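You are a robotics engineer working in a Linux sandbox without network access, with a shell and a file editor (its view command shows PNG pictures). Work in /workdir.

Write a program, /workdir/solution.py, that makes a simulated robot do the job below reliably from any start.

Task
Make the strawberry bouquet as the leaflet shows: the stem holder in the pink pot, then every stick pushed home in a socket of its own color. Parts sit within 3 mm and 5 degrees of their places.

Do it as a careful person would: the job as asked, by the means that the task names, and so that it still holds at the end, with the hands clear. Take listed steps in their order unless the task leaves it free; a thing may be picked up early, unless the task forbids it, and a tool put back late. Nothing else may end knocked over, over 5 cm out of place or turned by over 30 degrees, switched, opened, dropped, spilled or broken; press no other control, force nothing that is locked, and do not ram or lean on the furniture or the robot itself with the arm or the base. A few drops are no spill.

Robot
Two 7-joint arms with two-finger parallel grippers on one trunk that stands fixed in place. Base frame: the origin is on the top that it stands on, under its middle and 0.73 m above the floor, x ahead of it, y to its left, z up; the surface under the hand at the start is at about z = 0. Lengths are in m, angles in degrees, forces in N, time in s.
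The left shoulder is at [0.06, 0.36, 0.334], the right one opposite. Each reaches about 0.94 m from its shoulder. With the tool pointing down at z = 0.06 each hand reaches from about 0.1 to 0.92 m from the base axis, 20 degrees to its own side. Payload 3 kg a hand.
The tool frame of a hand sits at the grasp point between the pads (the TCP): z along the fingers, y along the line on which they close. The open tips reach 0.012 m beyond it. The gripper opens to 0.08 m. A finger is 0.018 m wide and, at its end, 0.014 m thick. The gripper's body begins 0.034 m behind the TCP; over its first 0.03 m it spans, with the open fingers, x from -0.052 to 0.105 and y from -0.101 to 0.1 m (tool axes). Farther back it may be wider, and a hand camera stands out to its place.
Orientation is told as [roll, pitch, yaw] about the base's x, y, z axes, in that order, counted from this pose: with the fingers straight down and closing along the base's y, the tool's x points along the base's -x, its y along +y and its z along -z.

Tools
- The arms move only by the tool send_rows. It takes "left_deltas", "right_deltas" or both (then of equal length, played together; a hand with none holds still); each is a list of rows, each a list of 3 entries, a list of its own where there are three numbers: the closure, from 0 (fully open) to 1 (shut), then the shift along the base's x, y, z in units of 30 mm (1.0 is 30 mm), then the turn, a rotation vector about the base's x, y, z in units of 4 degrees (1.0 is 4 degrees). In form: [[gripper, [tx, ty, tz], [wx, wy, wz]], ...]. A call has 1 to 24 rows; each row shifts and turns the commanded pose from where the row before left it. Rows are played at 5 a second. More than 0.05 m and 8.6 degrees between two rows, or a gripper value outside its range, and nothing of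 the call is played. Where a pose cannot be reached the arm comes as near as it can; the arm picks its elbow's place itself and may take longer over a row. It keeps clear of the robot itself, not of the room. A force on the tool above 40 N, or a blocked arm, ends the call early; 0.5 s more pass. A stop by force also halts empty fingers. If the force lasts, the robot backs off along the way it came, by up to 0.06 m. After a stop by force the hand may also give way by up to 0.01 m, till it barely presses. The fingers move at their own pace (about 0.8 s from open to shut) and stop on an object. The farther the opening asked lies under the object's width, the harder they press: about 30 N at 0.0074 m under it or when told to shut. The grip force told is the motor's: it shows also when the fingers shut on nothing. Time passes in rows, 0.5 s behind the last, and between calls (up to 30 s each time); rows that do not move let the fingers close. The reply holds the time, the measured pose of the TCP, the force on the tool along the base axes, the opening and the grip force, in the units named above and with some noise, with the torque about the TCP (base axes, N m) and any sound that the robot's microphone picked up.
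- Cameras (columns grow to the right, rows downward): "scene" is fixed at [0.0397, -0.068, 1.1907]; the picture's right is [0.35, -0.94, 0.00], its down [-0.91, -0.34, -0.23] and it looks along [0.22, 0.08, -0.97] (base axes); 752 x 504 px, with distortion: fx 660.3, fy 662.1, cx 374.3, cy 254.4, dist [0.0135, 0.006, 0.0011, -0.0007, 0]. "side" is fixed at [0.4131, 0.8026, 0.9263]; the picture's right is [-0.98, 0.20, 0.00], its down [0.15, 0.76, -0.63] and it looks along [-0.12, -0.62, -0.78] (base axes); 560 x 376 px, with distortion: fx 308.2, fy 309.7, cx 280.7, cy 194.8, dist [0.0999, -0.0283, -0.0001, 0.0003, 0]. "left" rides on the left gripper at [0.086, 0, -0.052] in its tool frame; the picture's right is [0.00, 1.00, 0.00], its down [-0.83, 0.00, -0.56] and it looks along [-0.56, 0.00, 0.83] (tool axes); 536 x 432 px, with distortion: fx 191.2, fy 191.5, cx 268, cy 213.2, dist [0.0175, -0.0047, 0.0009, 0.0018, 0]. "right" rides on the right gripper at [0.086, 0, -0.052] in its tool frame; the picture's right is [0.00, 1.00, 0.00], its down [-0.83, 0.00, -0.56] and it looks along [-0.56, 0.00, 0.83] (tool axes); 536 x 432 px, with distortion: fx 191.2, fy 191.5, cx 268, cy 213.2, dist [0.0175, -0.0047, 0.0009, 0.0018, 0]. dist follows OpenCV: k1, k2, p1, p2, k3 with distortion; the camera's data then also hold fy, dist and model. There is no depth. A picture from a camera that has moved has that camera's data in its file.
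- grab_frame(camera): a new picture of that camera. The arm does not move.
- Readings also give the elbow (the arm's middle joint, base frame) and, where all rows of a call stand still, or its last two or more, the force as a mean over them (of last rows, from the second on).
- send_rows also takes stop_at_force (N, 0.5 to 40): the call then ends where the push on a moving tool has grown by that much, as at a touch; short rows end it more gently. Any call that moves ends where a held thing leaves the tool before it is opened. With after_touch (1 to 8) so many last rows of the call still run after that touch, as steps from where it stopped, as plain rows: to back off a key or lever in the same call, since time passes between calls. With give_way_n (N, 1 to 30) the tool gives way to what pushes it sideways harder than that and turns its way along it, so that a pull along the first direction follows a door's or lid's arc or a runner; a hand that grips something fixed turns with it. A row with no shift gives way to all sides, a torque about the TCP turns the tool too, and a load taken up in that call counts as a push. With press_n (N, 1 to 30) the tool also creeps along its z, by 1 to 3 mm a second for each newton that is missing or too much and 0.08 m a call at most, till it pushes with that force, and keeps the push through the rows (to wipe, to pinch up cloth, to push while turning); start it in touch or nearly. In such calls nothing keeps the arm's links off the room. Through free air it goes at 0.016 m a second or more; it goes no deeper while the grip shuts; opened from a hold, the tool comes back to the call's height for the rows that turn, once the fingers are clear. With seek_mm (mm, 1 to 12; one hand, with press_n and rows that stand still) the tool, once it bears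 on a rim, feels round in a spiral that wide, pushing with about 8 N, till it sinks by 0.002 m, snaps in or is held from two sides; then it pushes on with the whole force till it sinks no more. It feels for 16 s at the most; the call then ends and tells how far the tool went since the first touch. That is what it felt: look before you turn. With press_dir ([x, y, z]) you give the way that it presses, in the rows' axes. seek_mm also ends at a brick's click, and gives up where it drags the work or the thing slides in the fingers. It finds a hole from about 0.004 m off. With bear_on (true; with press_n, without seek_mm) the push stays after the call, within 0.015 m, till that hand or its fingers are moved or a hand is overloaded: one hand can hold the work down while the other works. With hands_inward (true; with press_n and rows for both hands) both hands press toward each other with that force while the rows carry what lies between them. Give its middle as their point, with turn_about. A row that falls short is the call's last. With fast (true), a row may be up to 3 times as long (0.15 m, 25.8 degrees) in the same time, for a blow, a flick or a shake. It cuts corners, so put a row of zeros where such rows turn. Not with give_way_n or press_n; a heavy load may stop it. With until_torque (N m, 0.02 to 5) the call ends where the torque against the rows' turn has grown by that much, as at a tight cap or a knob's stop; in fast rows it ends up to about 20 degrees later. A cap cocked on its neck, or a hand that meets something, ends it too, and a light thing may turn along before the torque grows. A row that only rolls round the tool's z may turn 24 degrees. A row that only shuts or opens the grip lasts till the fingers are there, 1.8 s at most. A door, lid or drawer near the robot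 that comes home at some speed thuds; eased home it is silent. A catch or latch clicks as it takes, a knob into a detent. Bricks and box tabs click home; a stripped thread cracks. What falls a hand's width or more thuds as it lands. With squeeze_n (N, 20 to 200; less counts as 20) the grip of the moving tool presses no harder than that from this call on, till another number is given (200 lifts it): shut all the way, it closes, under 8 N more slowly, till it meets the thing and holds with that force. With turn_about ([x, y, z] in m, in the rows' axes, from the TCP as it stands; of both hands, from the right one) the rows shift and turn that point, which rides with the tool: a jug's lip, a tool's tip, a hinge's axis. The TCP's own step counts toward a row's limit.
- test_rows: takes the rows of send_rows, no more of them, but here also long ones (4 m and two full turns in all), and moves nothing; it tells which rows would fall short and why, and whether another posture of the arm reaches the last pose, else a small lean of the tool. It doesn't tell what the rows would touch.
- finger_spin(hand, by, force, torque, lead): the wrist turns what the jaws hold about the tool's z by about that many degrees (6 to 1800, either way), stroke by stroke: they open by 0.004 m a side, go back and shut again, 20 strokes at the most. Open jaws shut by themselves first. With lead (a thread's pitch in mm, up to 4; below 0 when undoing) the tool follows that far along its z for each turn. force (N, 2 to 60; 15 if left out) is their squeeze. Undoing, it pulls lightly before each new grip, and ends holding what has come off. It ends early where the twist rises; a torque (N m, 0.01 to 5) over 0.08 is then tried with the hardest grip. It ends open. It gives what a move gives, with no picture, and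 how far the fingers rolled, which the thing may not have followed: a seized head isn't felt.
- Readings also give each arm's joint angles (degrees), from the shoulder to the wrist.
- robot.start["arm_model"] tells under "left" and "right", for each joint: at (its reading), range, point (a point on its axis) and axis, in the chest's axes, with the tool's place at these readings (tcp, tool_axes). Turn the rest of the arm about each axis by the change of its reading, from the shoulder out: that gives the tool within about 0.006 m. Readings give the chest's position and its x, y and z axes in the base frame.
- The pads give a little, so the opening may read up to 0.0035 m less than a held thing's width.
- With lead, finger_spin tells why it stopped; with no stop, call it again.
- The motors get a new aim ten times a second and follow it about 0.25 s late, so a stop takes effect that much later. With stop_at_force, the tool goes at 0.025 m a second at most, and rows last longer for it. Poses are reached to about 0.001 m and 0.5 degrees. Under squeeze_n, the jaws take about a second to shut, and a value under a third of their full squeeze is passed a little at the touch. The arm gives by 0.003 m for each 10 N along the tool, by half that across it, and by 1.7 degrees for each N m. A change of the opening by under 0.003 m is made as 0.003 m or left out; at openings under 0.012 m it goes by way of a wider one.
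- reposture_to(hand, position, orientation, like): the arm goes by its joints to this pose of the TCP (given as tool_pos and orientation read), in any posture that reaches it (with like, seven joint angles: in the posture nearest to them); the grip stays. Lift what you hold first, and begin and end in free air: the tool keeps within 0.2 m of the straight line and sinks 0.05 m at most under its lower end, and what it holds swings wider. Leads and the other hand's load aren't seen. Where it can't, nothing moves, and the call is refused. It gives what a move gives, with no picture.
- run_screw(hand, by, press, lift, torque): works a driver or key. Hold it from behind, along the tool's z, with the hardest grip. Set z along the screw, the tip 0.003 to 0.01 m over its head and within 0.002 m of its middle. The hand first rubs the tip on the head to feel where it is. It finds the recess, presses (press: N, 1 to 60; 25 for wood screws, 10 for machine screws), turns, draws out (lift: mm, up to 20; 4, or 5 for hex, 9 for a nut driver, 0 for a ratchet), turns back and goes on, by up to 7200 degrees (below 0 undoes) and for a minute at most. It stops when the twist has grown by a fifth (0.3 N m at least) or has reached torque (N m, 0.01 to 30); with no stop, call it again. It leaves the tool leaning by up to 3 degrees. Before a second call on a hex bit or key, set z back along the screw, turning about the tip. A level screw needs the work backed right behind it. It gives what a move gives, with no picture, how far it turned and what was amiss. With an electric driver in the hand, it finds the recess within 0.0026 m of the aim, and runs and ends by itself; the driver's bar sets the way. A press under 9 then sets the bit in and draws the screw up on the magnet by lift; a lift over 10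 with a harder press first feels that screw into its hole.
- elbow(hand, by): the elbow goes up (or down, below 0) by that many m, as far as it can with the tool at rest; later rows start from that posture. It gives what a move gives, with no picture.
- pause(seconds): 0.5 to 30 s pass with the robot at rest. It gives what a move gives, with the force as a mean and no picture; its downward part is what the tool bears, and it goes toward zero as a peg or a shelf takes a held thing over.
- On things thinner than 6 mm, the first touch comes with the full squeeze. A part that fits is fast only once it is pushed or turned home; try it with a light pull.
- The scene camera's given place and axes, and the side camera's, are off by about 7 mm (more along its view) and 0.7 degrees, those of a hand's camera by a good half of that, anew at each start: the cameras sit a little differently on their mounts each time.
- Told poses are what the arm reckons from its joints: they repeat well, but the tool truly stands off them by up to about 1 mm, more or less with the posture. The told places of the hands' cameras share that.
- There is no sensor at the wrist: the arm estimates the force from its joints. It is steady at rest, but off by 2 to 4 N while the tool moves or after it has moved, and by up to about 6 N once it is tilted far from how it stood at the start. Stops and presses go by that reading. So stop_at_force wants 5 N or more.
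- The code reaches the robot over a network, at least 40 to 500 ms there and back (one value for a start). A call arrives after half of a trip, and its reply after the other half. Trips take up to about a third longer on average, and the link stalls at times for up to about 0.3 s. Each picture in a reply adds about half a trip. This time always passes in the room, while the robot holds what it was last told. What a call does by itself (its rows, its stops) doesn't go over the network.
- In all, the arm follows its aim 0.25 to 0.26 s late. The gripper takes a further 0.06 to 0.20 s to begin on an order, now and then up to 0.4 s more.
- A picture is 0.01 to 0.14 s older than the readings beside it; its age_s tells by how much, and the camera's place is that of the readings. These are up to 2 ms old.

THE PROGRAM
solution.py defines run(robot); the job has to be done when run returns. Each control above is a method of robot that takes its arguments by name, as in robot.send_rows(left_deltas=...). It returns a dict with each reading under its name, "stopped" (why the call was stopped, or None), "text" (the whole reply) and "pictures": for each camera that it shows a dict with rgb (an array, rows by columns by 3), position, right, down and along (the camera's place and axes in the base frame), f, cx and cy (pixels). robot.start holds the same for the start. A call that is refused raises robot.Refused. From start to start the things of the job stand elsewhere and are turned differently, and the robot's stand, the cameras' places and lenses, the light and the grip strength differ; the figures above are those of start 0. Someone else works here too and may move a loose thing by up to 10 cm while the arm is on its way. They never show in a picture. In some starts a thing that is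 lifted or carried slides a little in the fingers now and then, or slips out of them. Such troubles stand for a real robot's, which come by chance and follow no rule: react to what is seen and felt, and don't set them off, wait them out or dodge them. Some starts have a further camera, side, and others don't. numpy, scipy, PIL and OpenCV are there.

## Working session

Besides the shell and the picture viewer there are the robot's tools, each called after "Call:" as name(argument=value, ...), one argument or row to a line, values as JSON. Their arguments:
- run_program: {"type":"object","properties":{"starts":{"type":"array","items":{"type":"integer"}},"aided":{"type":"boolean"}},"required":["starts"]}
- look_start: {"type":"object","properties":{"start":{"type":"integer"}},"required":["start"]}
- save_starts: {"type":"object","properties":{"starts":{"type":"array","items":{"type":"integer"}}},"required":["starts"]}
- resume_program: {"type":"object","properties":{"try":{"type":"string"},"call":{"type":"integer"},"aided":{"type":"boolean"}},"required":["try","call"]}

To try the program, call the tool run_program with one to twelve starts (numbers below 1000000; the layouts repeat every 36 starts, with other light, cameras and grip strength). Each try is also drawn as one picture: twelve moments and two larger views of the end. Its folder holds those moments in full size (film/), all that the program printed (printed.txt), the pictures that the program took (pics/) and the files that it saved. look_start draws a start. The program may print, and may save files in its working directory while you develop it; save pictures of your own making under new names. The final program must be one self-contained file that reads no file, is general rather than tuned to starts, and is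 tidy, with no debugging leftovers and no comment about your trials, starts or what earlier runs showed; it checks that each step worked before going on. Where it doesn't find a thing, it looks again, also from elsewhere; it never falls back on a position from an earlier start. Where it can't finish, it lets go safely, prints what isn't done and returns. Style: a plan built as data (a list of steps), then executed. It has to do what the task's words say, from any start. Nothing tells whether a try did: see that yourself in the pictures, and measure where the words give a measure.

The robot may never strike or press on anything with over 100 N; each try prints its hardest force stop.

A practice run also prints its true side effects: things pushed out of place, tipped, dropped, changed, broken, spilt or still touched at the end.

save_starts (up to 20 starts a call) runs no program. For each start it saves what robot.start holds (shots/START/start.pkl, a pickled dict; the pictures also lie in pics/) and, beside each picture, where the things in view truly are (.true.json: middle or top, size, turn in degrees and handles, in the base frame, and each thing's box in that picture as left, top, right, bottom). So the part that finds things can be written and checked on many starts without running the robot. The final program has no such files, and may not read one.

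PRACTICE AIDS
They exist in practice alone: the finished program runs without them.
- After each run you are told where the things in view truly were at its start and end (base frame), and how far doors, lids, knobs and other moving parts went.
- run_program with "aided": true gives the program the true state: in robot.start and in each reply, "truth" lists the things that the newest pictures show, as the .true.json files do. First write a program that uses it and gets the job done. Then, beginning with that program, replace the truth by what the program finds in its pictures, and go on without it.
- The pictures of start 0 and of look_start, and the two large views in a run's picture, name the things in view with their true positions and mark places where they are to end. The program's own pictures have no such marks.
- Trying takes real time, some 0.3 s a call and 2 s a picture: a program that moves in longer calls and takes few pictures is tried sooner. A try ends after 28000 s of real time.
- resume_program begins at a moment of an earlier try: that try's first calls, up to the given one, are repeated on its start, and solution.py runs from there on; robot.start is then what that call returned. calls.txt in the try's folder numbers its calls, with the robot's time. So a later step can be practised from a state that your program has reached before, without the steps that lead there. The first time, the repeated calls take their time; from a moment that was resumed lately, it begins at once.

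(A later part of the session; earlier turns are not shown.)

```bash
cd /workdir && cat src/i_job.py
```

```text
# ---------------------------------------------------------------------------- doing things

TOUCH, GENTLE, FIRM = 7, 20, 30  # N: a touch, the grip on a head, and that on a shaft
CLOSE_LOOK = 25 * MM  # how far from a tight grasp a second picture is taken
HOVER = 5 * MM  # height of a stick's tip over its socket for the last picture
OVERSHOOT = 7 * MM  # how far beyond its place a thing is aimed, so that a touch ends the move
TWIST = 2.5 * DEG  # how far a heart's face may be turned from its place
FEELERS = (0, 2 * MM, -2 * MM)  # where the tip is tried, toward the camera and away from it


def squared_up(thing, grasp):
    """The thing's frame in the tool's, once the pads have drawn it to their middle and laid it flat against them."""
    short, aside = grasp.settings[4:6]
    middle, turn = place(thing.frame @ grasp.tool, np.array([[0, -aside, short]]))[0], np.eye(3)
    if thing.kind and not grasp.on_head:
        turn = turn_onto(thing.axis, across(thing.axis, EY))
    elif thing.kind and thing.kind.flat and abs(thing.frame[1, 1]) > 0.7:
        turn = turn_onto(thing.frame[:3, 1], EY * thing.frame[1, 1])
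    return pose(across(middle, EY), turn) @ pose(-middle) @ thing.frame


class Job(Workplace):
    """The handling of the things; each action checks its outcome and raises Setback if it failed."""

    def __init__(self, robot):
        super().__init__(robot)
        self.shunned = []  # tool poses that did not work
        self.pot_drawn = False

    @property
    def planner(self):
        return Planner(self.table, self.hands, self.shunned)

    @property
    def loaded(self):
        return next((hand for hand in self.hands.values() if hand.held), None)

    def go_to_start(self, way, posture=None):
        try:
            self.travel(way.hand, way.posture if posture is None else posture)
        except Setback:
            self.shunned.append(way.tool)
            raise

    @contextmanager
    def taking(self, way, posture=None):
        """Goes to the start of the way.  After a setback the hand comes back there, and the way is shunned."""
        self.go_to_start(way, posture)
        start = way.hand.tool
        try:
            yield
        except Setback as setback:
            if not isinstance(setback, Slide):
                self.shunned.append(way.tool)
            way.hand.move(start, step=0.01, stop_at_force=20)
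            raise

    def ease(self, hand, goal, force=TOUCH):
        """A straight move that ends at a touch.  Returns how far from the goal it ended."""
        stopped = hand.move(goal, step=5 * MM, stop_at_force=force)
        if stopped and "force" not in stopped:
            raise held_up(hand, stopped)
        return norm(hand.tool[:3, 3] - goal[:3, 3]) if stopped else 0.0

    def back_off(self, hand):
        """Out along the way in, and on for as long again where there is room."""
        shift = -hand.tool[:3, 2] * BACK_OFF
        twice = self.farther(hand, hand.posture, shift, 2) is not None
        hand.move(shifted(hand.tool, shift * (1 + twice)), step=0.01, stop_at_force=20)

    def farther(self, hand, posture, shift, times=1):
        """The posture after so many straight moves, if the last leads into more open room; else None."""
        trail = hand.arm.follow(posture, shifted(hand.arm.tool(posture), shift * times))
        if trail is not None:
            gaps = self.clearance(hand).free(trail[len(trail) * (times - 1) // times:])
            if gaps.min() >= min(gaps[0] - MM, 8 * MM):
                return trail[-1]
        return None

    def release(self, hand, play):
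        hand.held = None
        hand.grip(hand.opening + 2 * MM + 2 * play)

    def go_in(self, way, seen):
        """Brings the open fingers round the thing by sight.  Returns its frame in the tool's."""
        hand, grasp, thing = way.hand, way.grasp, way.thing
        for distance in (CLOSE_LOOK, 0) if grasp.cost > 2 else (0,):
            if seen is None:
                raise Setback("a thing is not where it was seen")
            if not way.suits(seen):
                raise Setback("a thing has moved")
            short = self.ease(hand, backed(shifted(way.tool, way.shift_for(seen)), distance))
            if short > 3 * MM:
                raise Setback(f"the {hand.name} hand met something on its way in")
            if short:
                hand.move(backed(hand.tool, 0.7 * MM))
            if distance:
                seen = self.spot(thing, self.look(hand), [seen.frame]) or seen
        return invert(hand.tool) @ seen.frame

    def shut(self, way, squeeze):
        """Shuts the fingers, and tells if they stop at the thing's width."""
        hand, grasp, on_head = way.hand, way.grasp, way.thing.kind and way.grasp.on_head
        hand.grip(0, GENTLE if on_head else squeeze)
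        return max(grasp.width - 6 * MM, EMPTY) < hand.opening < grasp.width + (8 if on_head else 3) * MM

    @contextmanager
    def reaching(self, way):
        """Brings the hand to a thing on the table, and gives the thing's frame in the tool's."""
        hand = way.hand
        self.park(self.other(hand))
        if self.clearance(hand).hand(hand.tool[None], hand.opening, shut_to=0)[0][0] < 3 * MM:
            self.park(hand)
        hand.grip(min(hand.opening, way.grasp.opening))
        with self.taking(way):
            hand.grip(way.grasp.opening)
            yield self.go_in(way, self.spot(way.thing, self.look(hand)))

    def drag(self, way):
        """Slides a lying stick along under the fingertips."""
        hand, press = way.hand, dict(press_n=5, press_dir=[0, 0, -1])
        with self.reaching(way):
            hand.send([(np.zeros(3), np.zeros(3))] * 5, **press)
            if hand.move(shifted(hand.tool, way.exit[0]), step=4 * MM, stop_at_force=15, **press):
                self.shunned.append(way.tool)
        hand.move(backed(hand.tool), step=0.01, stop_at_force=20)
        self.survey()

    def pick(self, way):
        hand, thing = way.hand, way.thing
        with self.reaching(way) as frame:
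            if not self.shut(way, FIRM):
                hand.grip(way.grasp.opening)
                raise Setback(f"the {hand.name} hand did not get hold")
            hand.take(thing, squared_up(thing.at(frame), way.grasp))
            self.table.remove(thing)
            start = hand.tool
            for shift in way.exit:
                if self.ease(hand, shifted(start, shift), 15) > 0.02:
                    self.ease(hand, start)
                    self.release(hand, 4 * MM)
                    raise Setback("a thing is caught where it lies")

    def hand_over(self, giver, going_on):
        ways = self.planner.hand_over(giver, going_on)
        if ways is None:
            raise Detour("the hands find no way to meet")
        (give, take), taker, held = ways, self.other(giver), giver.held
        self.park(taker)
        self.go_to_start(give)
        taker.grip(take.grasp.opening)
        with self.taking(take):
            view = self.look(taker, without=giver)
            take.thing = giver.load
            seen = self.spot(take.thing, view, jostled(take.thing.frame), needed=2 * SEEN)
            if seen is None:
                swung = giver.tool @ pose(axes=spin(1, np.arange(-120, 121, 5) * DEG)) @ held.frame
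                seen = self.spot(take.thing, view, [*jostled(take.thing.frame), *swung])
            if seen is None:
                raise Detour("the stick cannot be made out between the hands")
            if not take.suits(seen):
                seen = held.at(seen.frame)
                fit([seen], [view, self.look(giver, without=giver)], (10, 6, 3, 2), freedom=3)
                held.frame = invert(giver.tool) @ seen.frame
                raise Slide("the stick has turned in the fingers")
            frame = self.go_in(take, seen)
            giver.grip(0, GENTLE)  # a stick breaks between two firm grips
            giver.held = None  # the taker may draw the stick out of the giver's fingers
            if not self.shut(take, GENTLE) and (giver.opening > EMPTY or taker.opening < EMPTY):
                giver.held = held
                taker.grip(take.grasp.opening)
                raise Setback(f"the {taker.name} hand did not get hold")
        taker.take(held, squared_up(held.at(frame), take.grasp))
        self.release(giver, RELEASE)
        if not take.grasp.on_head:
            taker.grip(0, FIRM)
        giver.move(backed(giver.tool), stop_at_force=20)
        self.park(giver)

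    def take_aim(self, way, far):
        """Looks from over the socket.  Returns the holder as seen from here, and the tool pose that puts the stick home."""
        hand = way.hand
        view = self.look(hand)
        if self.has_slid(hand, view, by_tip=far):
            raise Slide("the stick has slid in the fingers")
        holder = self.spot_in_pot(view)
        home, tool = home_in(holder, way.socket), way.tool if far else hand.tool
        tilt = np.cross((tool @ hand.held.frame)[:3, 2], home[:3, 2]) * far
        axes = Rotation.from_rotvec(tilt).as_matrix() @ (tool @ hand.held.frame)[:3, :3]
        length = EZ * hand.held.kind.length
        return holder, pose(place(home, -length[None])[0], axes) @ pose(length) @ invert(hand.held.frame)

    def insert(self, way):
        """Pushes the held stick home and lets go."""
        hand, table = way.hand, self.table
        out = table.home(way.socket)[:3, 2]
        self.park(self.other(hand))
        with self.taking(way, self.farther(hand, way.posture, out * 0.03)):
            holder, target = self.take_aim(way, far=True)
            for feeler in FEELERS:
                if self.ease(hand, shifted(target, out * (SOCKET_DEPTH + HOVER))) > 3 * MM:
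                    raise Setback("the stick met something on its way to the socket")
                holder, target = self.take_aim(way, far=False)
                aim = shifted(target, feeler * unit(across(target[:3, 0], out)))
                self.ease(hand, shifted(aim, out * (SOCKET_DEPTH + HOVER - 2 * MM)))
                short = self.ease(hand, shifted(aim, -out * OVERSHOOT))
                if 0 < short < OVERSHOOT + 4 * MM:
                    break
                hand.move(shifted(aim, out * (SOCKET_DEPTH + HOVER + 3 * MM)), step=0.01)
                if not short:
                    raise Detour("the stick finds no bottom")
            else:
                raise Detour("the stick does not find its socket")
        home = home_in(holder, way.socket)
        stick = Stick(hand.held.kind, pose(home[:3, 3], axes_from(out, hand.load.frame[:3, 0])), socket=way.socket)
        hold = hand.held.frame
        table.sticks.append(stick)
        self.leave_standing(hand, stick)
        for _ in range(2 * stick.kind.flat):
            twist = (offset(home, stick.frame)[1] @ out + np.pi / 2) % np.pi - np.pi / 2
            if abs(twist) < TWIST:
                break
            if self.ease(hand, stick.frame @ pose(axes=spin(2, -twist)) @ invert(hold)) < 3 * MM:
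                hand.grip(0, GENTLE)  # the pads turn the heart's face outward again
            self.leave_standing(hand, stick)
        stick.frame = table.holder.frame @ invert(holder.frame) @ stick.frame

    def leave_standing(self, hand, stick):
        """Lets go of a stick in its socket, backs off and looks at it."""
        hand.held = None
        hand.grip(stick.kind.thickness + 9 * MM)
        self.back_off(hand)
        if not self.stands(stick, self.look(hand)):
            stick.socket = None
            raise Setback("the stick is not seen standing in its socket")

    def set_down(self, hand, target):
        """Lowers the held thing till it touches, lets go and backs off."""
        self.ease(hand, shifted(target, EZ * 0.02))
        self.ease(hand, shifted(target, -EZ * 5 * MM))
        if hand.tool[2, 3] - target[2, 3] > 5 * MM:
            raise Detour("something is in the way of setting down")
        frame, kind = hand.load.frame, hand.held.kind
        self.release(hand, 6 * MM)
        self.back_off(hand)
        if kind:
            self.table.sticks.append(Stick(kind, frame))
        else:
            self.table.holder = make_holder(frame)

    def draw_pot(self, hand, target, shift):
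        """Sets the held holder into the pot, and on the way slides the pot with it."""
        above = shifted(target, EZ * 3 * MM)
        self.ease(hand, shifted(target, EZ * 0.03))
        if self.ease(hand, above) > 3 * MM:
            raise Setback("the holder does not go into the pot")
        self.pot_drawn = True
        self.ease(hand, shifted(above, shift), 15)
        self.set_down(hand, shifted(target, across(hand.tool[:3, 3] - target[:3, 3], EZ) - unit(shift) * MM))

    def unload(self, hand):
        """Puts what the hand holds on a free spot, by way of the other hand where it must."""
        way = self.planner.lay_down(hand)
        if way is None and hand.held.kind:
            self.hand_over(hand, for_laying_down)
            way = self.planner.lay_down(self.other(hand))
        if way is None:
            raise Setback("there is no place to put a thing down")
        self.park(self.other(way.hand))
        with self.taking(way):
            self.set_down(way.hand, way.tool)
        self.survey()

    def deliver(self, hand):
        """Gets the held stick into a socket, changing hands where it must."""
        outlook = Outlook(self.planner, hand.held.kind)
        for _ in range(4):
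            on_head, way = norm(hand.held.position) < 25 * MM, None
            limit = min(outlook.handing_on(hand, on_head) + 3, IMPOSSIBLE)
            if on_head and angle_between(-hand.held.axis, spin(1, 7 * DEG) @ EZ) < 45 * DEG:
                self.park(self.other(hand))
                self.measure_hold(hand)
                way = self.planner.plant(hand, outlook.urgency)
            if cost_of(way) < limit:
                return self.insert(way)
            self.hand_over(hand, outlook.going_on)
            hand = self.other(hand)
        raise Detour("the stick cannot be brought to a socket")

    def clear_away(self, way):
        """Moves a stick out of the way."""
        self.pick(way)
        self.unload(way.hand)

    def fetch(self, wanted, going_on):
        """Picks up the one of wanted() that is most pressing, first clearing away what lies in the way."""
        for _ in range(8):
            if not wanted():
                raise Setback("the next thing is not in sight")
            planner = self.planner
            if way := planner.most_pressing(wanted(), going_on):
                self.pick(way)
                return way.hand
            if way := cheapest([planner.drag(thing, going_on) for thing in wanted()]):
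                self.drag(way)
            elif way := planner.blocker(wanted(), going_on):
                self.clear_away(way)
            else:
                break
        raise Setback("the next thing is out of reach")

    # The steps of the plan.

    def seat_holder(self):
        if self.loaded and self.loaded.held.kind:
            self.unload(self.loaded)
        hand = self.loaded or self.fetch(lambda: [self.table.holder], anyhow)
        shift = np.zeros(3) if self.pot_drawn else self.planner.pot_shift()
        way, table = self.planner.seat(hand, shift), self.table
        if way is None:
            self.unload(hand)
            raise Detour("the pot is out of this hand's reach")
        axes = (way.tool @ hand.held.frame)[:3, :3]
        self.park(self.other(hand))
        with self.taking(way):
            view = self.look(hand)
            held, own_view = self.refit_hold(hand, view, (7, 4, 2.5, 1.5))
            if evidence(held, own_view) > SEEN:
                hand.held.frame = held.frame
            pot = self.spot(table.pot, view)
            if pot is None or norm(pot.position - table.pot.position) > 0.01:
                raise Setback("the pot has moved")
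            seat = pose(pot.position + EZ * HOLDER_SEAT, axes)
            if shift.any():
                self.draw_pot(hand, seat @ invert(hand.held.frame), shift)
                return self.survey()
            self.set_down(hand, seat @ invert(hand.held.frame))
        seen = self.spot(table.holder, self.look(hand), [seat])
        if seen is None or norm(seen.position - seat[:3, 3]) > 6 * MM:
            raise Setback("the holder is not seen to sit in the pot")
        table.holder.frame = pose(table.pot.position + EZ * HOLDER_SEAT, axes_from(EZ, seen.frame[:3, 0]))

    def make_room(self, kind):
        """Moves away the sticks that the bouquet would fence in once it has this kind."""
        for _ in range(3):
            way = None if self.loaded else self.planner.fenced_in(kind)
            if way is None:
                return
            self.clear_away(way)

    def plant_stick(self, kind):
        if self.loaded and self.loaded.held.kind is not kind:
            self.unload(self.loaded)
        if not self.loaded:
            outlook = Outlook(self.planner, kind)
            if not outlook.possible:
                raise Setback(f"no socket for a {kind.name} can be reached")
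            self.fetch(lambda: self.table.waiting(kind), outlook.going_on)
        self.deliver(self.loaded)

    def let_go(self):
        """Puts down whatever is still held, and takes both hands out of the way."""
        for _ in range(3):
            with suppress(Exception):
                if self.loaded:
                    self.unload(self.loaded)
                for hand in self.hands.values():
                    self.park(hand)


# ---------------------------------------------------------------------------- the plan

@dataclass(frozen=True)
class Step:
    """One line of the plan; it is due until the bouquet has this many sticks of the kind."""
    action: str
    kind: Kind = None
    count: int = 0

    def due(self, table):
        if self.kind is None:
            return not table.seated
        return table.seated and table.planted(self.kind) < self.count

    def carry_out(self, job):
        getattr(job, self.action)(*[self.kind] * (self.kind is not None))


PLAN = [Step("seat_holder")] + [step for kind in KINDS for step in [Step("make_room", kind, 1)]
                                + [Step("plant_stick", kind, count + 1) for count in range(kind.count)]]
SURVEYS = 25
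TRIES_A_STEP = 15
KNOCKS = 4  # after so many the table is not as it was understood, and the work is given up


def work_through(job, tries):
    """Carries out the steps that are due.  Tells whether there was any."""
    busy = False
    for step in PLAN:
        while step.due(job.table) and tries[step] < TRIES_A_STEP:
            tries[step] += 1
            busy = True
            try:
                step.carry_out(job)
                break
            except Detour as detour:
                print(f"Another way is needed: {detour}.")
    return busy


def run(robot):
    job, tries = Job(robot), dict.fromkeys(PLAN, 0)
    for _ in range(SURVEYS):
        try:
            job.survey()
            if not work_through(job, tries):
                break
        except Exception as setback:  # whatever it was, a new survey starts from what is there
            print(f"Setback: {setback}.")
        if job.knocks >= KNOCKS:
            break
    job.let_go()
    if not job.table.seated:
        print("Not done: the stem holder is not in the pot.")
    for kind in KINDS:
        if job.table.free_sockets(kind):
            print(f"Not done: {len(job.table.free_sockets(kind))} of the sockets for a {kind.name} are empty.")
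```

Call:
run_program(
  starts=[97,68,69,70,71,108,110,113],
)

```text
start 97: the program ran to its end; ended at 1262 s after 704 calls; force stops 0; side effects: none; picture: runs/031_start97/film.png
truly, at the start (base frame, m): pink pot middle [0.304, -0.123, 0.038], turned -96.0 degrees; stem holder middle [0.448, -0.022, 0.028], turned -89.0 degrees; gold strawberry skewer middle [0.269, -0.224, 0.02], turned -85.0 degrees; white strawberry skewer middle [0.21, -0.268, 0.031], turned 73.0 degrees; white strawberry skewer middle [0.291, -0.256, 0.026], turned -86.0 degrees; white strawberry skewer middle [0.272, -0.451, 0.077], turned -60.0 degrees; white strawberry skewer middle [0.503, -0.094, 0.019], turned 4.0 degrees; pink strawberry skewer middle [0.262, 0.236, 0.063], turned -112.0 degrees; pink strawberry skewer middle [0.265, 0.178, 0.063], turned -96.0 degrees; pink strawberry skewer middle [0.259, -0.018, 0.023], turned -90.0 degrees; pink strawberry skewer middle [0.267, 0.055, 0.063], turned -4.0 degrees; pink strawberry skewer middle [0.322, 0.239, 0.063], turned 133.0 degrees; pink strawberry skewer middle [0.446, 0.146, 0.023], turned 144.0 degrees; pink strawberry skewer middle [0.325, 0.119, 0.063], turned -82.0 degrees; pink strawberry skewer middle [0.327, 0.058, 0.063], turned -113.0 degrees; chocolate heart pick middle [0.331, -0.448, 0.084], turned 92.0 degrees
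truly, at the end (base frame, m): pink pot middle [0.306, -0.125, 0.038], turned -93.0 degrees; stem holder middle [0.306, -0.124, 0.078], turned 45.0 degrees; gold strawberry skewer middle [0.307, -0.122, 0.15], turned 128.0 degrees; white strawberry skewer middle [0.306, -0.083, 0.124], turned -116.0 degrees; white strawberry skewer middle [0.306, -0.166, 0.124], turned 79.0 degrees; white strawberry skewer middle [0.347, -0.124, 0.124], turned 17.0 degrees; white strawberry skewer middle [0.265, -0.125, 0.124], turned 168.0 degrees; pink strawberry skewer middle [0.333, -0.189, 0.106], turned 102.0 degrees; pink strawberry skewer middle [0.279, -0.189, 0.106], turned 102.0 degrees; pink strawberry skewer middle [0.332, -0.059, 0.106], turned -121.0 degrees; pink strawberry skewer middle [0.242, -0.098, 0.106], turned 117.0 degrees; pink strawberry skewer middle [0.241, -0.151, 0.106], turned -71.0 degrees; pink strawberry skewer middle [0.371, -0.097, 0.106], turned -162.0 degrees; pink strawberry skewer middle [0.371, -0.151, 0.106], turned -159.0 degrees; pink strawberry skewer middle [0.279, -0.06, 0.106], turned -60.0 degrees; chocolate heart pick middle [0.348, -0.083, 0.129], turned 135.0 degrees
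Another way is needed: something is in the way of setting down.
Another way is needed: the left hand was held up (refused: out of reach).
Another way is needed: the stick has slid in the fingers.
Another way is needed: the right hand was held up (refused: it found no way there; nothing moved).
Another way is needed: the stick has slid in the fingers.
t 1262 cpu 105 calls 697 pics 156

start 68: the program ran to its end; ended at 1302 s after 654 calls; force stops 0; side effects: none; picture: runs/031_start68/film.png
truly, at the start (base frame, m): pink pot middle [0.334, -0.033, 0.038], turned -96.0 degrees; stem holder middle [0.449, 0.11, 0.028], turned -90.0 degrees; gold strawberry skewer middle [0.329, -0.288, 0.077], turned 121.0 degrees; white strawberry skewer middle [0.355, -0.149, 0.022], turned -62.0 degrees; white strawberry skewer middle [0.274, -0.157, 0.026], turned 18.0 degrees; white strawberry skewer middle [0.214, -0.2, 0.022], turned -143.0 degrees; white strawberry skewer middle [0.33, -0.229, 0.077], turned 124.0 degrees; pink strawberry skewer middle [0.257, 0.345, 0.063], turned -111.0 degrees; pink strawberry skewer middle [0.262, 0.287, 0.063], turned -94.0 degrees; pink strawberry skewer middle [0.266, 0.225, 0.063], turned 151.0 degrees; pink strawberry skewer middle [0.227, 0.133, 0.026], turned -159.0 degrees; pink strawberry skewer middle [0.317, 0.35, 0.063], turned 134.0 degrees; pink strawberry skewer middle [0.417, 0.228, 0.023], turned 4.0 degrees; pink strawberry skewer middle [0.292, 0.075, 0.023], turned -69.0 degrees; pink strawberry skewer middle [0.327, 0.168, 0.063], turned -112.0 degrees; chocolate heart pick middle [0.331, -0.348, 0.084], turned 92.0 degrees
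truly, at the end (base frame, m): pink pot middle [0.334, -0.033, 0.038], turned -96.0 degrees; stem holder middle [0.332, -0.033, 0.078], turned 96.0 degrees; gold strawberry skewer middle [0.334, -0.034, 0.15], turned 105.0 degrees; white strawberry skewer middle [0.358, -0.001, 0.124], turned -143.0 degrees; white strawberry skewer middle [0.3, -0.007, 0.124], turned -170.0 degrees; white strawberry skewer middle [0.365, -0.059, 0.124], turned 39.0 degrees; white strawberry skewer middle [0.306, -0.065, 0.124], turned -124.0 degrees; pink strawberry skewer middle [0.4, -0.052, 0.106], turned -107.0 degrees; pink strawberry skewer middle [0.393, 0.0, 0.106], turned 47.0 degrees; pink strawberry skewer middle [0.298, 0.028, 0.106], turned -45.0 degrees; pink strawberry skewer middle [0.271, -0.067, 0.106], turned -24.0 degrees; pink strawberry skewer middle [0.352, 0.034, 0.106], turned -175.0 degrees; pink strawberry skewer middle [0.313, -0.101, 0.106], turned 12.0 degrees; pink strawberry skewer middle [0.367, -0.094, 0.106], turned 143.0 degrees; pink strawberry skewer middle [0.265, -0.014, 0.106], turned 27.0 degrees; chocolate heart pick middle [0.391, -0.027, 0.129], turned 98.0 degrees
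Another way is needed: the stick has slid in the fingers.
Setback: the left hand was held up (the arm took another posture).
Another way is needed: the left hand was held up (refused: it found no way there; nothing moved).
Another way is needed: the left hand has no clear way.
Another way is needed: the left hand has no clear way.
Another way is needed: the left hand has no clear way.
Another way is needed: the left hand has no clear way.
t 1302 cpu 109 calls 653 pics 154

start 69: the program ran to its end; ended at 1069 s after 618 calls; force stops 0; side effects: none; picture: runs/031_start69/film.png
truly, at the start (base frame, m): pink pot middle [0.249, -0.032, 0.038], turned -111.0 degrees; stem holder middle [0.449, 0.11, 0.028], turned -90.0 degrees; gold strawberry skewer middle [0.496, 0.089, 0.017], turned -14.0 degrees; white strawberry skewer middle [0.368, -0.169, 0.022], turned 132.0 degrees; white strawberry skewer middle [0.27, -0.291, 0.077], turned 18.0 degrees; white strawberry skewer middle [0.272, -0.351, 0.077], turned -60.0 degrees; white strawberry skewer middle [0.33, -0.229, 0.077], turned 124.0 degrees; pink strawberry skewer middle [0.226, 0.37, 0.026], turned 101.0 degrees; pink strawberry skewer middle [0.272, 0.271, 0.063], turned -98.0 degrees; pink strawberry skewer middle [0.273, 0.21, 0.063], turned 153.0 degrees; pink strawberry skewer middle [0.326, 0.078, 0.023], turned -91.0 degrees; pink strawberry skewer middle [0.33, 0.331, 0.063], turned 131.0 degrees; pink strawberry skewer middle [0.406, 0.283, 0.023], turned -26.0 degrees; pink strawberry skewer middle [0.241, 0.174, 0.042], turned -108.0 degrees; pink strawberry skewer middle [0.194, 0.101, 0.023], turned -28.0 degrees; chocolate heart pick middle [0.266, -0.184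, 0.006], turned -66.0 degrees
truly, at the end (base frame, m): pink pot middle [0.249, -0.032, 0.038], turned -112.0 degrees; stem holder middle [0.249, -0.032, 0.078], turned 172.0 degrees; gold strawberry skewer middle [0.25, -0.035, 0.15], turned -118.0 degrees; white strawberry skewer middle [0.224, 0.001, 0.124], turned 104.0 degrees; white strawberry skewer middle [0.274, -0.065, 0.124], turned -49.0 degrees; white strawberry skewer middle [0.282, -0.007, 0.124], turned -115.0 degrees; white strawberry skewer middle [0.216, -0.057, 0.124], turned 131.0 degrees; pink strawberry skewer middle [0.317, -0.015, 0.106], turned 143.0 degrees; pink strawberry skewer middle [0.231, 0.036, 0.106], turned -32.0 degrees; pink strawberry skewer middle [0.285, 0.028, 0.106], turned 139.0 degrees; pink strawberry skewer middle [0.213, -0.092, 0.106], turned -30.0 degrees; pink strawberry skewer middle [0.189, 0.004, 0.106], turned -112.0 degrees; pink strawberry skewer middle [0.181, -0.049, 0.106], turned -51.0 degrees; pink strawberry skewer middle [0.266, -0.1, 0.106], turned -20.0 degrees; pink strawberry skewer middle [0.309, -0.068, 0.106], turned 151.0 degrees; chocolate heart pick middle [0.257, 0.026, 0.129], turned 171.0 degrees
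Another way is needed: the stick has slid in the fingers.
Another way is needed: the stick has slid in the fingers.
Another way is needed: the right hand has no clear way.
Another way is needed: the right hand was held up (refused: it found no way there; nothing moved).
Another way is needed: the right hand was held up (refused: it found no way there; nothing moved).
Another way is needed: the stick has slid in the fingers.
Another way is needed: the stick has slid in the fingers.
t 1069 cpu 95 calls 616 pics 145

start 70: the program ran to its end; ended at 1129 s after 699 calls; force stops 0; side effects: none; picture: runs/031_start70/film.png
truly, at the start (base frame, m): pink pot middle [0.266, -0.053, 0.038], turned 92.0 degrees; stem holder middle [0.454, 0.093, 0.028], turned -101.0 degrees; gold strawberry skewer middle [0.329, -0.29, 0.077], turned 121.0 degrees; white strawberry skewer middle [0.211, -0.144, 0.022], turned 141.0 degrees; white strawberry skewer middle [0.24, -0.151, 0.022], turned 116.0 degrees; white strawberry skewer middle [0.272, -0.351, 0.077], turned -60.0 degrees; white strawberry skewer middle [0.506, -0.103, 0.037], turned 28.0 degrees; pink strawberry skewer middle [0.409, 0.502, 0.015], turned 148.0 degrees; pink strawberry skewer middle [0.272, 0.271, 0.063], turned -98.0 degrees; pink strawberry skewer middle [0.27, 0.211, 0.063], turned 148.0 degrees; pink strawberry skewer middle [0.27, 0.149, 0.063], turned -6.0 degrees; pink strawberry skewer middle [0.33, 0.331, 0.063], turned 131.0 degrees; pink strawberry skewer middle [0.378, 0.246, 0.023], turned -180.0 degrees; pink strawberry skewer middle [0.33, 0.211, 0.063], turned -84.0 degrees; pink strawberry skewer middle [0.253, 0.072, 0.023], turned -78.0 degrees;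 chocolate heart pick middle [0.331, -0.348, 0.084], turned 92.0 degrees
truly, at the end (base frame, m): pink pot middle [0.266, -0.053, 0.038], turned 92.0 degrees; stem holder middle [0.266, -0.053, 0.078], turned -180.0 degrees; gold strawberry skewer middle [0.265, -0.056, 0.15], turned 166.0 degrees; white strawberry skewer middle [0.296, -0.024, 0.124], turned -132.0 degrees; white strawberry skewer middle [0.296, -0.082, 0.124], turned -25.0 degrees; white strawberry skewer middle [0.237, -0.083, 0.124], turned -24.0 degrees; white strawberry skewer middle [0.237, -0.024, 0.124], turned 158.0 degrees; pink strawberry skewer middle [0.241, -0.118, 0.106], turned 154.0 degrees; pink strawberry skewer middle [0.239, 0.011, 0.106], turned -17.0 degrees; pink strawberry skewer middle [0.331, -0.08, 0.106], turned 105.0 degrees; pink strawberry skewer middle [0.202, -0.08, 0.106], turned -84.0 degrees; pink strawberry skewer middle [0.202, -0.027, 0.106], turned -129.0 degrees; pink strawberry skewer middle [0.331, -0.026, 0.106], turned -112.0 degrees; pink strawberry skewer middle [0.294, -0.118, 0.106], turned -135.0 degrees; pink strawberry skewer middle [0.292, 0.012, 0.106], turned -37.0 degrees; chocolate heart pick middle [0.266, 0.006, 0.129], turned -1.0 degrees
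ot find its socket.
Another way is needed: the stick does not find its socket.
Another way is needed: the stick has slid in the fingers.
Another way is needed: the stick has slid in the fingers.
Another way is needed: the stick has slid in the fingers.
Another way is needed: the stick has slid in the fingers.
Another way is needed: the stick has slid in the fingers.
Another way is needed: the stick has slid in the fingers.
Another way is needed: the stick has slid in the fingers.
Another way is needed: the stick has slid in the fingers.
Another way is needed: the stick has slid in the fingers.
t 1129 cpu 87 calls 698 pics 163

start 71: the program ran to its end; ended at 978 s after 527 calls; force stops 0; side effects: none; picture: runs/031_start71/film.png
truly, at the start (base frame, m): pink pot middle [0.274, -0.013, 0.038], turned -104.0 degrees; stem holder middle [0.437, 0.15, 0.028], turned -90.0 degrees; gold strawberry skewer middle [0.338, -0.307, 0.077], turned 123.0 degrees; white strawberry skewer middle [0.276, -0.249, 0.077], turned 177.0 degrees; white strawberry skewer middle [0.224, -0.209, 0.022], turned -139.0 degrees; white strawberry skewer middle [0.283, -0.37, 0.077], turned -58.0 degrees; white strawberry skewer middle [0.336, -0.245, 0.077], turned 126.0 degrees; pink strawberry skewer middle [0.267, 0.387, 0.012], turned 146.0 degrees; pink strawberry skewer middle [0.27, 0.269, 0.063], turned -98.0 degrees; pink strawberry skewer middle [0.136, 0.097, 0.023], turned 0.0 degrees; pink strawberry skewer middle [0.275, 0.121, 0.038], turned 131.0 degrees; pink strawberry skewer middle [0.379, 0.353, 0.022], turned -9.0 degrees; pink strawberry skewer middle [0.33, 0.269, 0.063], turned -129.0 degrees; pink strawberry skewer middle [0.331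, 0.209, 0.063], turned -84.0 degrees; pink strawberry skewer middle [0.332, 0.149, 0.063], turned -114.0 degrees; chocolate heart pick middle [0.341, -0.365, 0.084], turned 94.0 degrees
truly, at the end (base frame, m): pink pot middle [0.274, -0.013, 0.038], turned -104.0 degrees; stem holder middle [0.275, -0.014, 0.078], turned 7.0 degrees; gold strawberry skewer middle [0.278, -0.013, 0.15], turned -37.0 degrees; white strawberry skewer middle [0.249, -0.046, 0.124], turned -78.0 degrees; white strawberry skewer middle [0.242, 0.012, 0.124], turned -39.0 degrees; white strawberry skewer middle [0.3, 0.019, 0.124], turned 105.0 degrees; white strawberry skewer middle [0.307, -0.039, 0.124], turned -95.0 degrees; pink strawberry skewer middle [0.342, -0.032, 0.106], turned -73.0 degrees; pink strawberry skewer middle [0.207, 0.005, 0.106], turned -124.0 degrees; pink strawberry skewer middle [0.214, -0.048, 0.106], turned -42.0 degrees; pink strawberry skewer middle [0.309, -0.074, 0.106], turned -129.0 degrees; pink strawberry skewer middle [0.256, -0.082, 0.106], turned 52.0 degrees; pink strawberry skewer middle [0.24, 0.047, 0.106], turned -54.0 degrees; pink strawberry skewer middle [0.293, 0.054, 0.106], turned -97.0 degrees; pink strawberry skewer middle [0.335, 0.021, 0.106], turned -86.0 degrees; chocolate heart pick middle [0.333, -0.006, 0.129], turned 98.0 degrees
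Another way is needed: the stick has slid in the fingers.
Another way is needed: the stick has slid in the fingers.
Another way is needed: the stick has slid in the fingers.
t 978 cpu 62 calls 527 pics 133

start 108: the program ran to its end; ended at 1070 s after 625 calls; force stops 0; side effects: none; picture: runs/031_start108/film.png
truly, at the start (base frame, m): pink pot middle [0.261, -0.024, 0.038], turned 93.0 degrees; stem holder middle [0.439, 0.117, 0.028], turned -96.0 degrees; gold strawberry skewer middle [0.325, -0.161, 0.02], turned -106.0 degrees; white strawberry skewer middle [0.27, -0.23, 0.077], turned 175.0 degrees; white strawberry skewer middle [0.27, -0.291, 0.077], turned 18.0 degrees; white strawberry skewer middle [0.272, -0.351, 0.077], turned -60.0 degrees; white strawberry skewer middle [0.245, -0.159, 0.022], turned -71.0 degrees; pink strawberry skewer middle [0.27, 0.329, 0.063], turned -114.0 degrees; pink strawberry skewer middle [0.269, 0.271, 0.063], turned -103.0 degrees; pink strawberry skewer middle [0.366, 0.191, 0.056], turned -176.0 degrees; pink strawberry skewer middle [0.271, 0.149, 0.063], turned -6.0 degrees; pink strawberry skewer middle [0.348, 0.553, 0.023], turned 136.0 degrees; pink strawberry skewer middle [0.33, 0.269, 0.063], turned -129.0 degrees; pink strawberry skewer middle [0.33, 0.209, 0.063], turned -82.0 degrees; pink strawberry skewer middle [0.33, 0.149, 0.063], turned -115.0 degrees; chocolate heart pick middle [0.33, -0.348, 0.084], turned 92.0 degrees
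truly, at the end (base frame, m): pink pot middle [0.261, -0.024, 0.038], turned 93.0 degrees; stem holder middle [0.26, -0.023, 0.078], turned -105.0 degrees; gold strawberry skewer middle [0.262, -0.026, 0.15], turned -119.0 degrees; white strawberry skewer middle [0.224, -0.044, 0.124], turned -95.0 degrees; white strawberry skewer middle [0.281, -0.059, 0.124], turned -103.0 degrees; white strawberry skewer middle [0.296, -0.002, 0.124], turned -40.0 degrees; white strawberry skewer middle [0.24, 0.013, 0.124], turned -135.0 degrees; pink strawberry skewer middle [0.251, 0.046, 0.106], turned 4.0 degrees; pink strawberry skewer middle [0.303, 0.032, 0.106], turned 64.0 degrees; pink strawberry skewer middle [0.269, -0.092, 0.106], turned -115.0 degrees; pink strawberry skewer middle [0.205, 0.019, 0.106], turned 80.0 degrees; pink strawberry skewer middle [0.217, -0.079, 0.106], turned -41.0 degrees; pink strawberry skewer middle [0.316, -0.066, 0.106], turned -174.0 degrees; pink strawberry skewer middle [0.191, -0.033, 0.106], turned 26.0 degrees; pink strawberry skewer middle [0.33, -0.015, 0.106], turned 38.0 degrees; chocolate heart pick middle [0.317, -0.039, 0.129], turned 74.0 degrees
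 the fingers.
Another way is needed: the stick has slid in the fingers.
Another way is needed: the stick has slid in the fingers.
Another way is needed: the stick has slid in the fingers.
Another way is needed: the stick has slid in the fingers.
Another way is needed: the stick has slid in the fingers.
Another way is needed: the right hand was held up (refused: it found no way there; nothing moved).
Another way is needed: the right hand was held up (refused: it found no way there; nothing moved).
Another way is needed: the right hand was held up (refused: it found no way there; nothing moved).
t 1070 cpu 74 calls 621 pics 151

start 110: the program ran to its end; ended at 2251 s after 1544 calls; force stops 0; side effects: none; picture: runs/031_start110/film.png
truly, at the start (base frame, m): pink pot middle [0.286, -0.135, 0.038], turned -77.0 degrees; stem holder middle [0.443, 0.029, 0.028], turned -100.0 degrees; gold strawberry skewer middle [0.329, -0.39, 0.077], turned 121.0 degrees; white strawberry skewer middle [0.201, -0.353, 0.022], turned 20.0 degrees; white strawberry skewer middle [0.306, -0.259, 0.022], turned 144.0 degrees; white strawberry skewer middle [0.272, -0.451, 0.077], turned -60.0 degrees; white strawberry skewer middle [0.36, -0.279, 0.022], turned 134.0 degrees; pink strawberry skewer middle [0.469, 0.35, 0.012], turned -57.0 degrees; pink strawberry skewer middle [0.27, 0.169, 0.063], turned -98.0 degrees; pink strawberry skewer middle [0.244, 0.071, 0.056], turned 86.0 degrees; pink strawberry skewer middle [0.389, 0.083, 0.012], turned -3.0 degrees; pink strawberry skewer middle [0.408, 0.281, 0.026], turned -79.0 degrees; pink strawberry skewer middle [0.381, 0.166, 0.019], turned -175.0 degrees; pink strawberry skewer middle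 [0.27, -0.002, 0.019], turned 64.0 degrees; pink strawberry skewer middle [0.33, 0.049, 0.063], turned -115.0 degrees; chocolate heart pick middle [0.331, -0.448, 0.084], turned 92.0 degrees
truly, at the end (base frame, m): pink pot middle [0.286, -0.135, 0.038], turned -77.0 degrees; stem holder middle [0.286, -0.134, 0.078], turned 136.0 degrees; gold strawberry skewer middle [0.285, -0.137, 0.15], turned -149.0 degrees; white strawberry skewer middle [0.287, -0.176, 0.124], turned 135.0 degrees; white strawberry skewer middle [0.285, -0.093, 0.124], turned -49.0 degrees; white strawberry skewer middle [0.327, -0.133, 0.124], turned 33.0 degrees; white strawberry skewer middle [0.245, -0.135, 0.124], turned -145.0 degrees; pink strawberry skewer middle [0.314, -0.198, 0.106], turned -110.0 degrees; pink strawberry skewer middle [0.257, -0.07, 0.106], turned -23.0 degrees; pink strawberry skewer middle [0.35, -0.106, 0.106], turned 135.0 degrees; pink strawberry skewer middle [0.311, -0.069, 0.106], turned -138.0 degrees; pink strawberry skewer middle [0.351, -0.159, 0.106], turned -133.0 degrees; pink strawberry skewer middle [0.381, 0.166, 0.019], turned -175.0 degrees; pink strawberry skewer middle [0.27, -0.002, 0.019], turned 64.0 degrees; pink strawberry skewer middle [0.221, -0.109, 0.106], turned 113.0 degrees; chocolate heart pick middle [0.245, -0.177, 0.129], turned -43.0 degrees
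 strawberry can be reached.
Setback: no socket for a pink strawberry can be reached.
Setback: no socket for a pink strawberry can be reached.
Setback: no socket for a pink strawberry can be reached.
Setback: no socket for a pink strawberry can be reached.
Setback: no socket for a pink strawberry can be reached.
Setback: no socket for a pink strawberry can be reached.
Setback: no socket for a pink strawberry can be reached.
Setback: no socket for a pink strawberry can be reached.
Setback: no socket for a pink strawberry can be reached.
Not done: 2 of the sockets for a pink strawberry are empty.
t 2251 cpu 273 calls 1544 pics 465

start 113: the program ran to its end; ended at 1903 s after 932 calls; force stops 0; side effects: none; picture: runs/031_start113/film.png
truly, at the start (base frame, m): pink pot middle [0.322, -0.152, 0.038], turned -4.0 degrees; stem holder middle [0.445, 0.068, 0.028], turned 1.0 degrees; gold strawberry skewer middle [0.329, -0.389, 0.077], turned 121.0 degrees; white strawberry skewer middle [0.261, -0.29, 0.044], turned -120.0 degrees; white strawberry skewer middle [0.227, -0.363, 0.022], turned -150.0 degrees; white strawberry skewer middle [0.27, -0.449, 0.077], turned -60.0 degrees; white strawberry skewer middle [0.329, -0.328, 0.077], turned 124.0 degrees; pink strawberry skewer middle [0.255, 0.238, 0.063], turned -112.0 degrees; pink strawberry skewer middle [0.259, 0.18, 0.063], turned -96.0 degrees; pink strawberry skewer middle [0.259, 0.119, 0.063], turned 149.0 degrees; pink strawberry skewer middle [0.26, 0.057, 0.063], turned -4.0 degrees; pink strawberry skewer middle [0.317, 0.239, 0.063], turned 133.0 degrees; pink strawberry skewer middle [0.543, 0.271, 0.023], turned 173.0 degrees; pink strawberry skewer middle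 [0.27, -0.034, 0.023], turned -112.0 degrees; pink strawberry skewer middle [0.481, 0.198, 0.026], turned 139.0 degrees; chocolate heart pick middle [0.333, -0.229, 0.006], turned -80.0 degrees
truly, at the end (base frame, m): pink pot middle [0.337, -0.148, 0.038], turned -5.0 degrees; stem holder middle [0.337, -0.147, 0.078], turned -143.0 degrees; gold strawberry skewer middle [0.335, -0.148, 0.15], turned 106.0 degrees; white strawberry skewer middle [0.378, -0.153, 0.124], turned 148.0 degrees; white strawberry skewer middle [0.331, -0.188, 0.124], turned 31.0 degrees; white strawberry skewer middle [0.343, -0.106, 0.124], turned 6.0 degrees; white strawberry skewer middle [0.296, -0.141, 0.124], turned 167.0 degrees; pink strawberry skewer middle [0.276, -0.111, 0.106], turned -25.0 degrees; pink strawberry skewer middle [0.301, -0.207, 0.106], turned 118.0 degrees; pink strawberry skewer middle [0.405, -0.13, 0.106], turned 95.0 degrees; pink strawberry skewer middle [0.372, -0.087, 0.106], turned 42.0 degrees; pink strawberry skewer middle [0.354, -0.215, 0.106], turned 47.0 degrees; pink strawberry skewer middle [0.397, -0.183, 0.106], turned 63.0 degrees; pink strawberry skewer middle [0.269, -0.165, 0.106], turned 35.0 degrees; pink strawberry skewer middle [0.32, -0.079, 0.106], turned -166.0 degrees; chocolate heart pick middle [0.372, -0.194, 0.129], turned 35.0 degrees
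.
Another way is needed: the stick has slid in the fingers.
Another way is needed: the stick has slid in the fingers.
Another way is needed: the stick has slid in the fingers.
Setback: the right hand was held up (stopped in row 4 (right hand): the arm was blocked (arm near the robot's 
Another way is needed: the stick has slid in the fingers.
Another way is needed: the left hand was held up (refused: it found no way there; nothing moved).
Setback: the left hand has lost its load.
Another way is needed: the stick has slid in the fingers.
Another way is needed: the stick has slid in the fingers.
t 1903 cpu 155 calls 931 pics 228
```

```bash
cd /workdir && head -40 runs/031_start110/log.txt | cut -c1-170 && grep -n "Setback\|Another\|stop:\|DRAG\|SET DOWN" runs/031_start110/log.txt | cut -c1-200 | head -60
```

```text
47 SURVEY pics 1-14 sticks 17 loose 10 planted 0 seated False
47   PICK right holder [.444,.029,.0] set [0,0,0,0,0,0,0] cost 0.6 exit 2 call 36
62     see#15 holder  ev 0.66 [] d [0.1,-0.2,1.3] 0deg 
67     shut 13.8 of 16.0 grips 0.0 23.7
78     hold#16 was 0.47 ev 0.53 [] at [0.3,-0.3,46.4] tip [0.1,-0.1,-57.0] 
78     see#16 pot  ev 0.81 [] d [0.1,0.4,-0.3] 0deg 
84     touch short 39.6
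84   SET DOWN [.288,-.133,.096] call 50
87     touch short 7.9
134 SURVEY pics 17-30 sticks 17 loose 10 planted 0 seated True
134   PICK left gold [.329,-.39,.12] set [0,-20,225,0,4,0,8] cost 1.4 exit 1 call 90
153     see#31 gold  ev 0.48 [.48,.5,.83] d [1.5,-0.2,-0.1] 0deg 
159     shut 31.5 of 35.0 grips 18.4 0.1
168     hold#32 was 0.15 ev 0.52 [.37,.82,.85] at [-0.5,-0.9,2.6] tip [-38.3,-1.0,110.3]  dtip [0.2,-1.3,0.3] TIP
168   INSERT left 0 cost 0.1 call 102
170     hold#33 was 0.04 ev 0.46 [.37,.63,.84] dtip [-4.4,-3.5,-2.3] 
Another way is needed: the stick has slid in the fingers.
173     hold#34 was 0.06 ev 0.51 [.34,.83,.86] at [-1.8,-0.6,1.6] tip [-37.4,-3.8,110.0]  dtip [0.9,-2.7,-0.3] TIP
173   INSERT left 0 cost 0.1 call 107
174     hold#35 was 0.43 ev 0.50 [.43,.64,.84] dtip [-3.1,-0.1,-1.3] 
174     see#35 pot  ev 0.89 [] d [-0.2,0.6,0.0] 0deg 
174     see#35 holder  ev 0.64 [] d [0.1,-0.2,0.0] 0deg 
177     hold#36 was 0.41 ev 0.44 [.39,.53,.81] dtip [-4.3,0.3,-1.5] 
177     see#36 pot  ev 0.85 [] d [0.0,0.3,-0.1] 0deg 
177     see#36 holder  ev 0.60 [] d [0.0,-0.1,0.0] 0deg 
177     off [0.0,-0.6,5.4] ang 0.3
180     touch short 7.5
185     stands#37 True ev 0.56 [.59,.5,.89] lean 0.5  
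185   PICK right white [.273,-.453,.12] set [0,50,165,0,4,0,8] cost 1.5 exit 1 call 116
205     see#38 white  ev 0.39 [.38,.42,.57] d [0.4,0.0,0.2] 0deg 
209     shut 32.7 of 35.0 grips 0.1 19.0
217     hold#39 was 0.29 ev 0.31 [.19,.64,.46] at [0.2,0.5,3.4] tip [86.9,-0.9,77.3]  dtip [-0.1,-0.4,1.4] TIP
217   INSERT right 1 cost 0.1 call 129
220     hold#40 was 0.32 ev 0.34 [.22,.57,.55] dtip [1.7,-0.1,-1.1] 
220     see#40 pot  ev 0.70 [] d [-0.3,0.3,-0.3] 0deg 
220     see#40 holder  ev 0.48 [] d [-0.1,0.4,0.6] 0deg 
223     hold#41 was 0.30 ev 0.32 [.19,.59,.6] dtip [0.8,-1.0,-0.7] 
223     see#41 pot  ev 0.68 [] d [-1.4,0.6,-0.4] 0deg 
223     see#41 holder  ev 0.55 [] d [0.1,-0.1,0.3] 0deg 
223     off [0.4,0.3,5.6] ang 0.2
8:84   SET DOWN [.288,-.133,.096] call 50
17:Another way is needed: the stick has slid in the fingers.
61:Setback: the stick is not seen standing in its socket.
83:Another way is needed: the left hand was held up (refused: out of reach).
86:Another way is needed: the left hand was held up (refused: out of reach).
105:Setback: the stick is not seen standing in its socket.
208:Another way is needed: the stick has slid in the fingers.
223:Setback: the left hand has lost its load.
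267:Another way is needed: the stick has slid in the fingers.
279:Setback: no socket for a pink strawberry can be reached.
281:Setback: no socket for a pink strawberry can be reached.
283:Setback: no socket for a pink strawberry can be reached.
285:Setback: no socket for a pink strawberry can be reached.
287:Setback: no socket for a pink strawberry can be reached.
289:Setback: no socket for a pink strawberry can be reached.
291:Setback: no socket for a pink strawberry can be reached.
293:Setback: no socket for a pink strawberry can be reached.
295:Setback: no socket for a pink strawberry can be reached.
297:Setback: no socket for a pink strawberry can be reached.
299:Setback: no socket for a pink strawberry can be reached.
301:Setback: no socket for a pink strawberry can be reached.
303:Setback: no socket for a pink strawberry can be reached.
305:Setback: no socket for a pink strawberry can be reached.
307:Setback: no socket for a pink strawberry can be reached.
309:Setback: no socket for a pink strawberry can be reached.
311:Setback: no socket for a pink strawberry can be reached.
313:Setback: no socket for a pink strawberry can be reached.
315:Setback: no socket for a pink strawberry can be reached.
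317:Setback: no socket for a pink strawberry can be reached.
319:Setback: no socket for a pink strawberry can be reached.
321:Setback: no socket for a pink strawberry can be reached.
```

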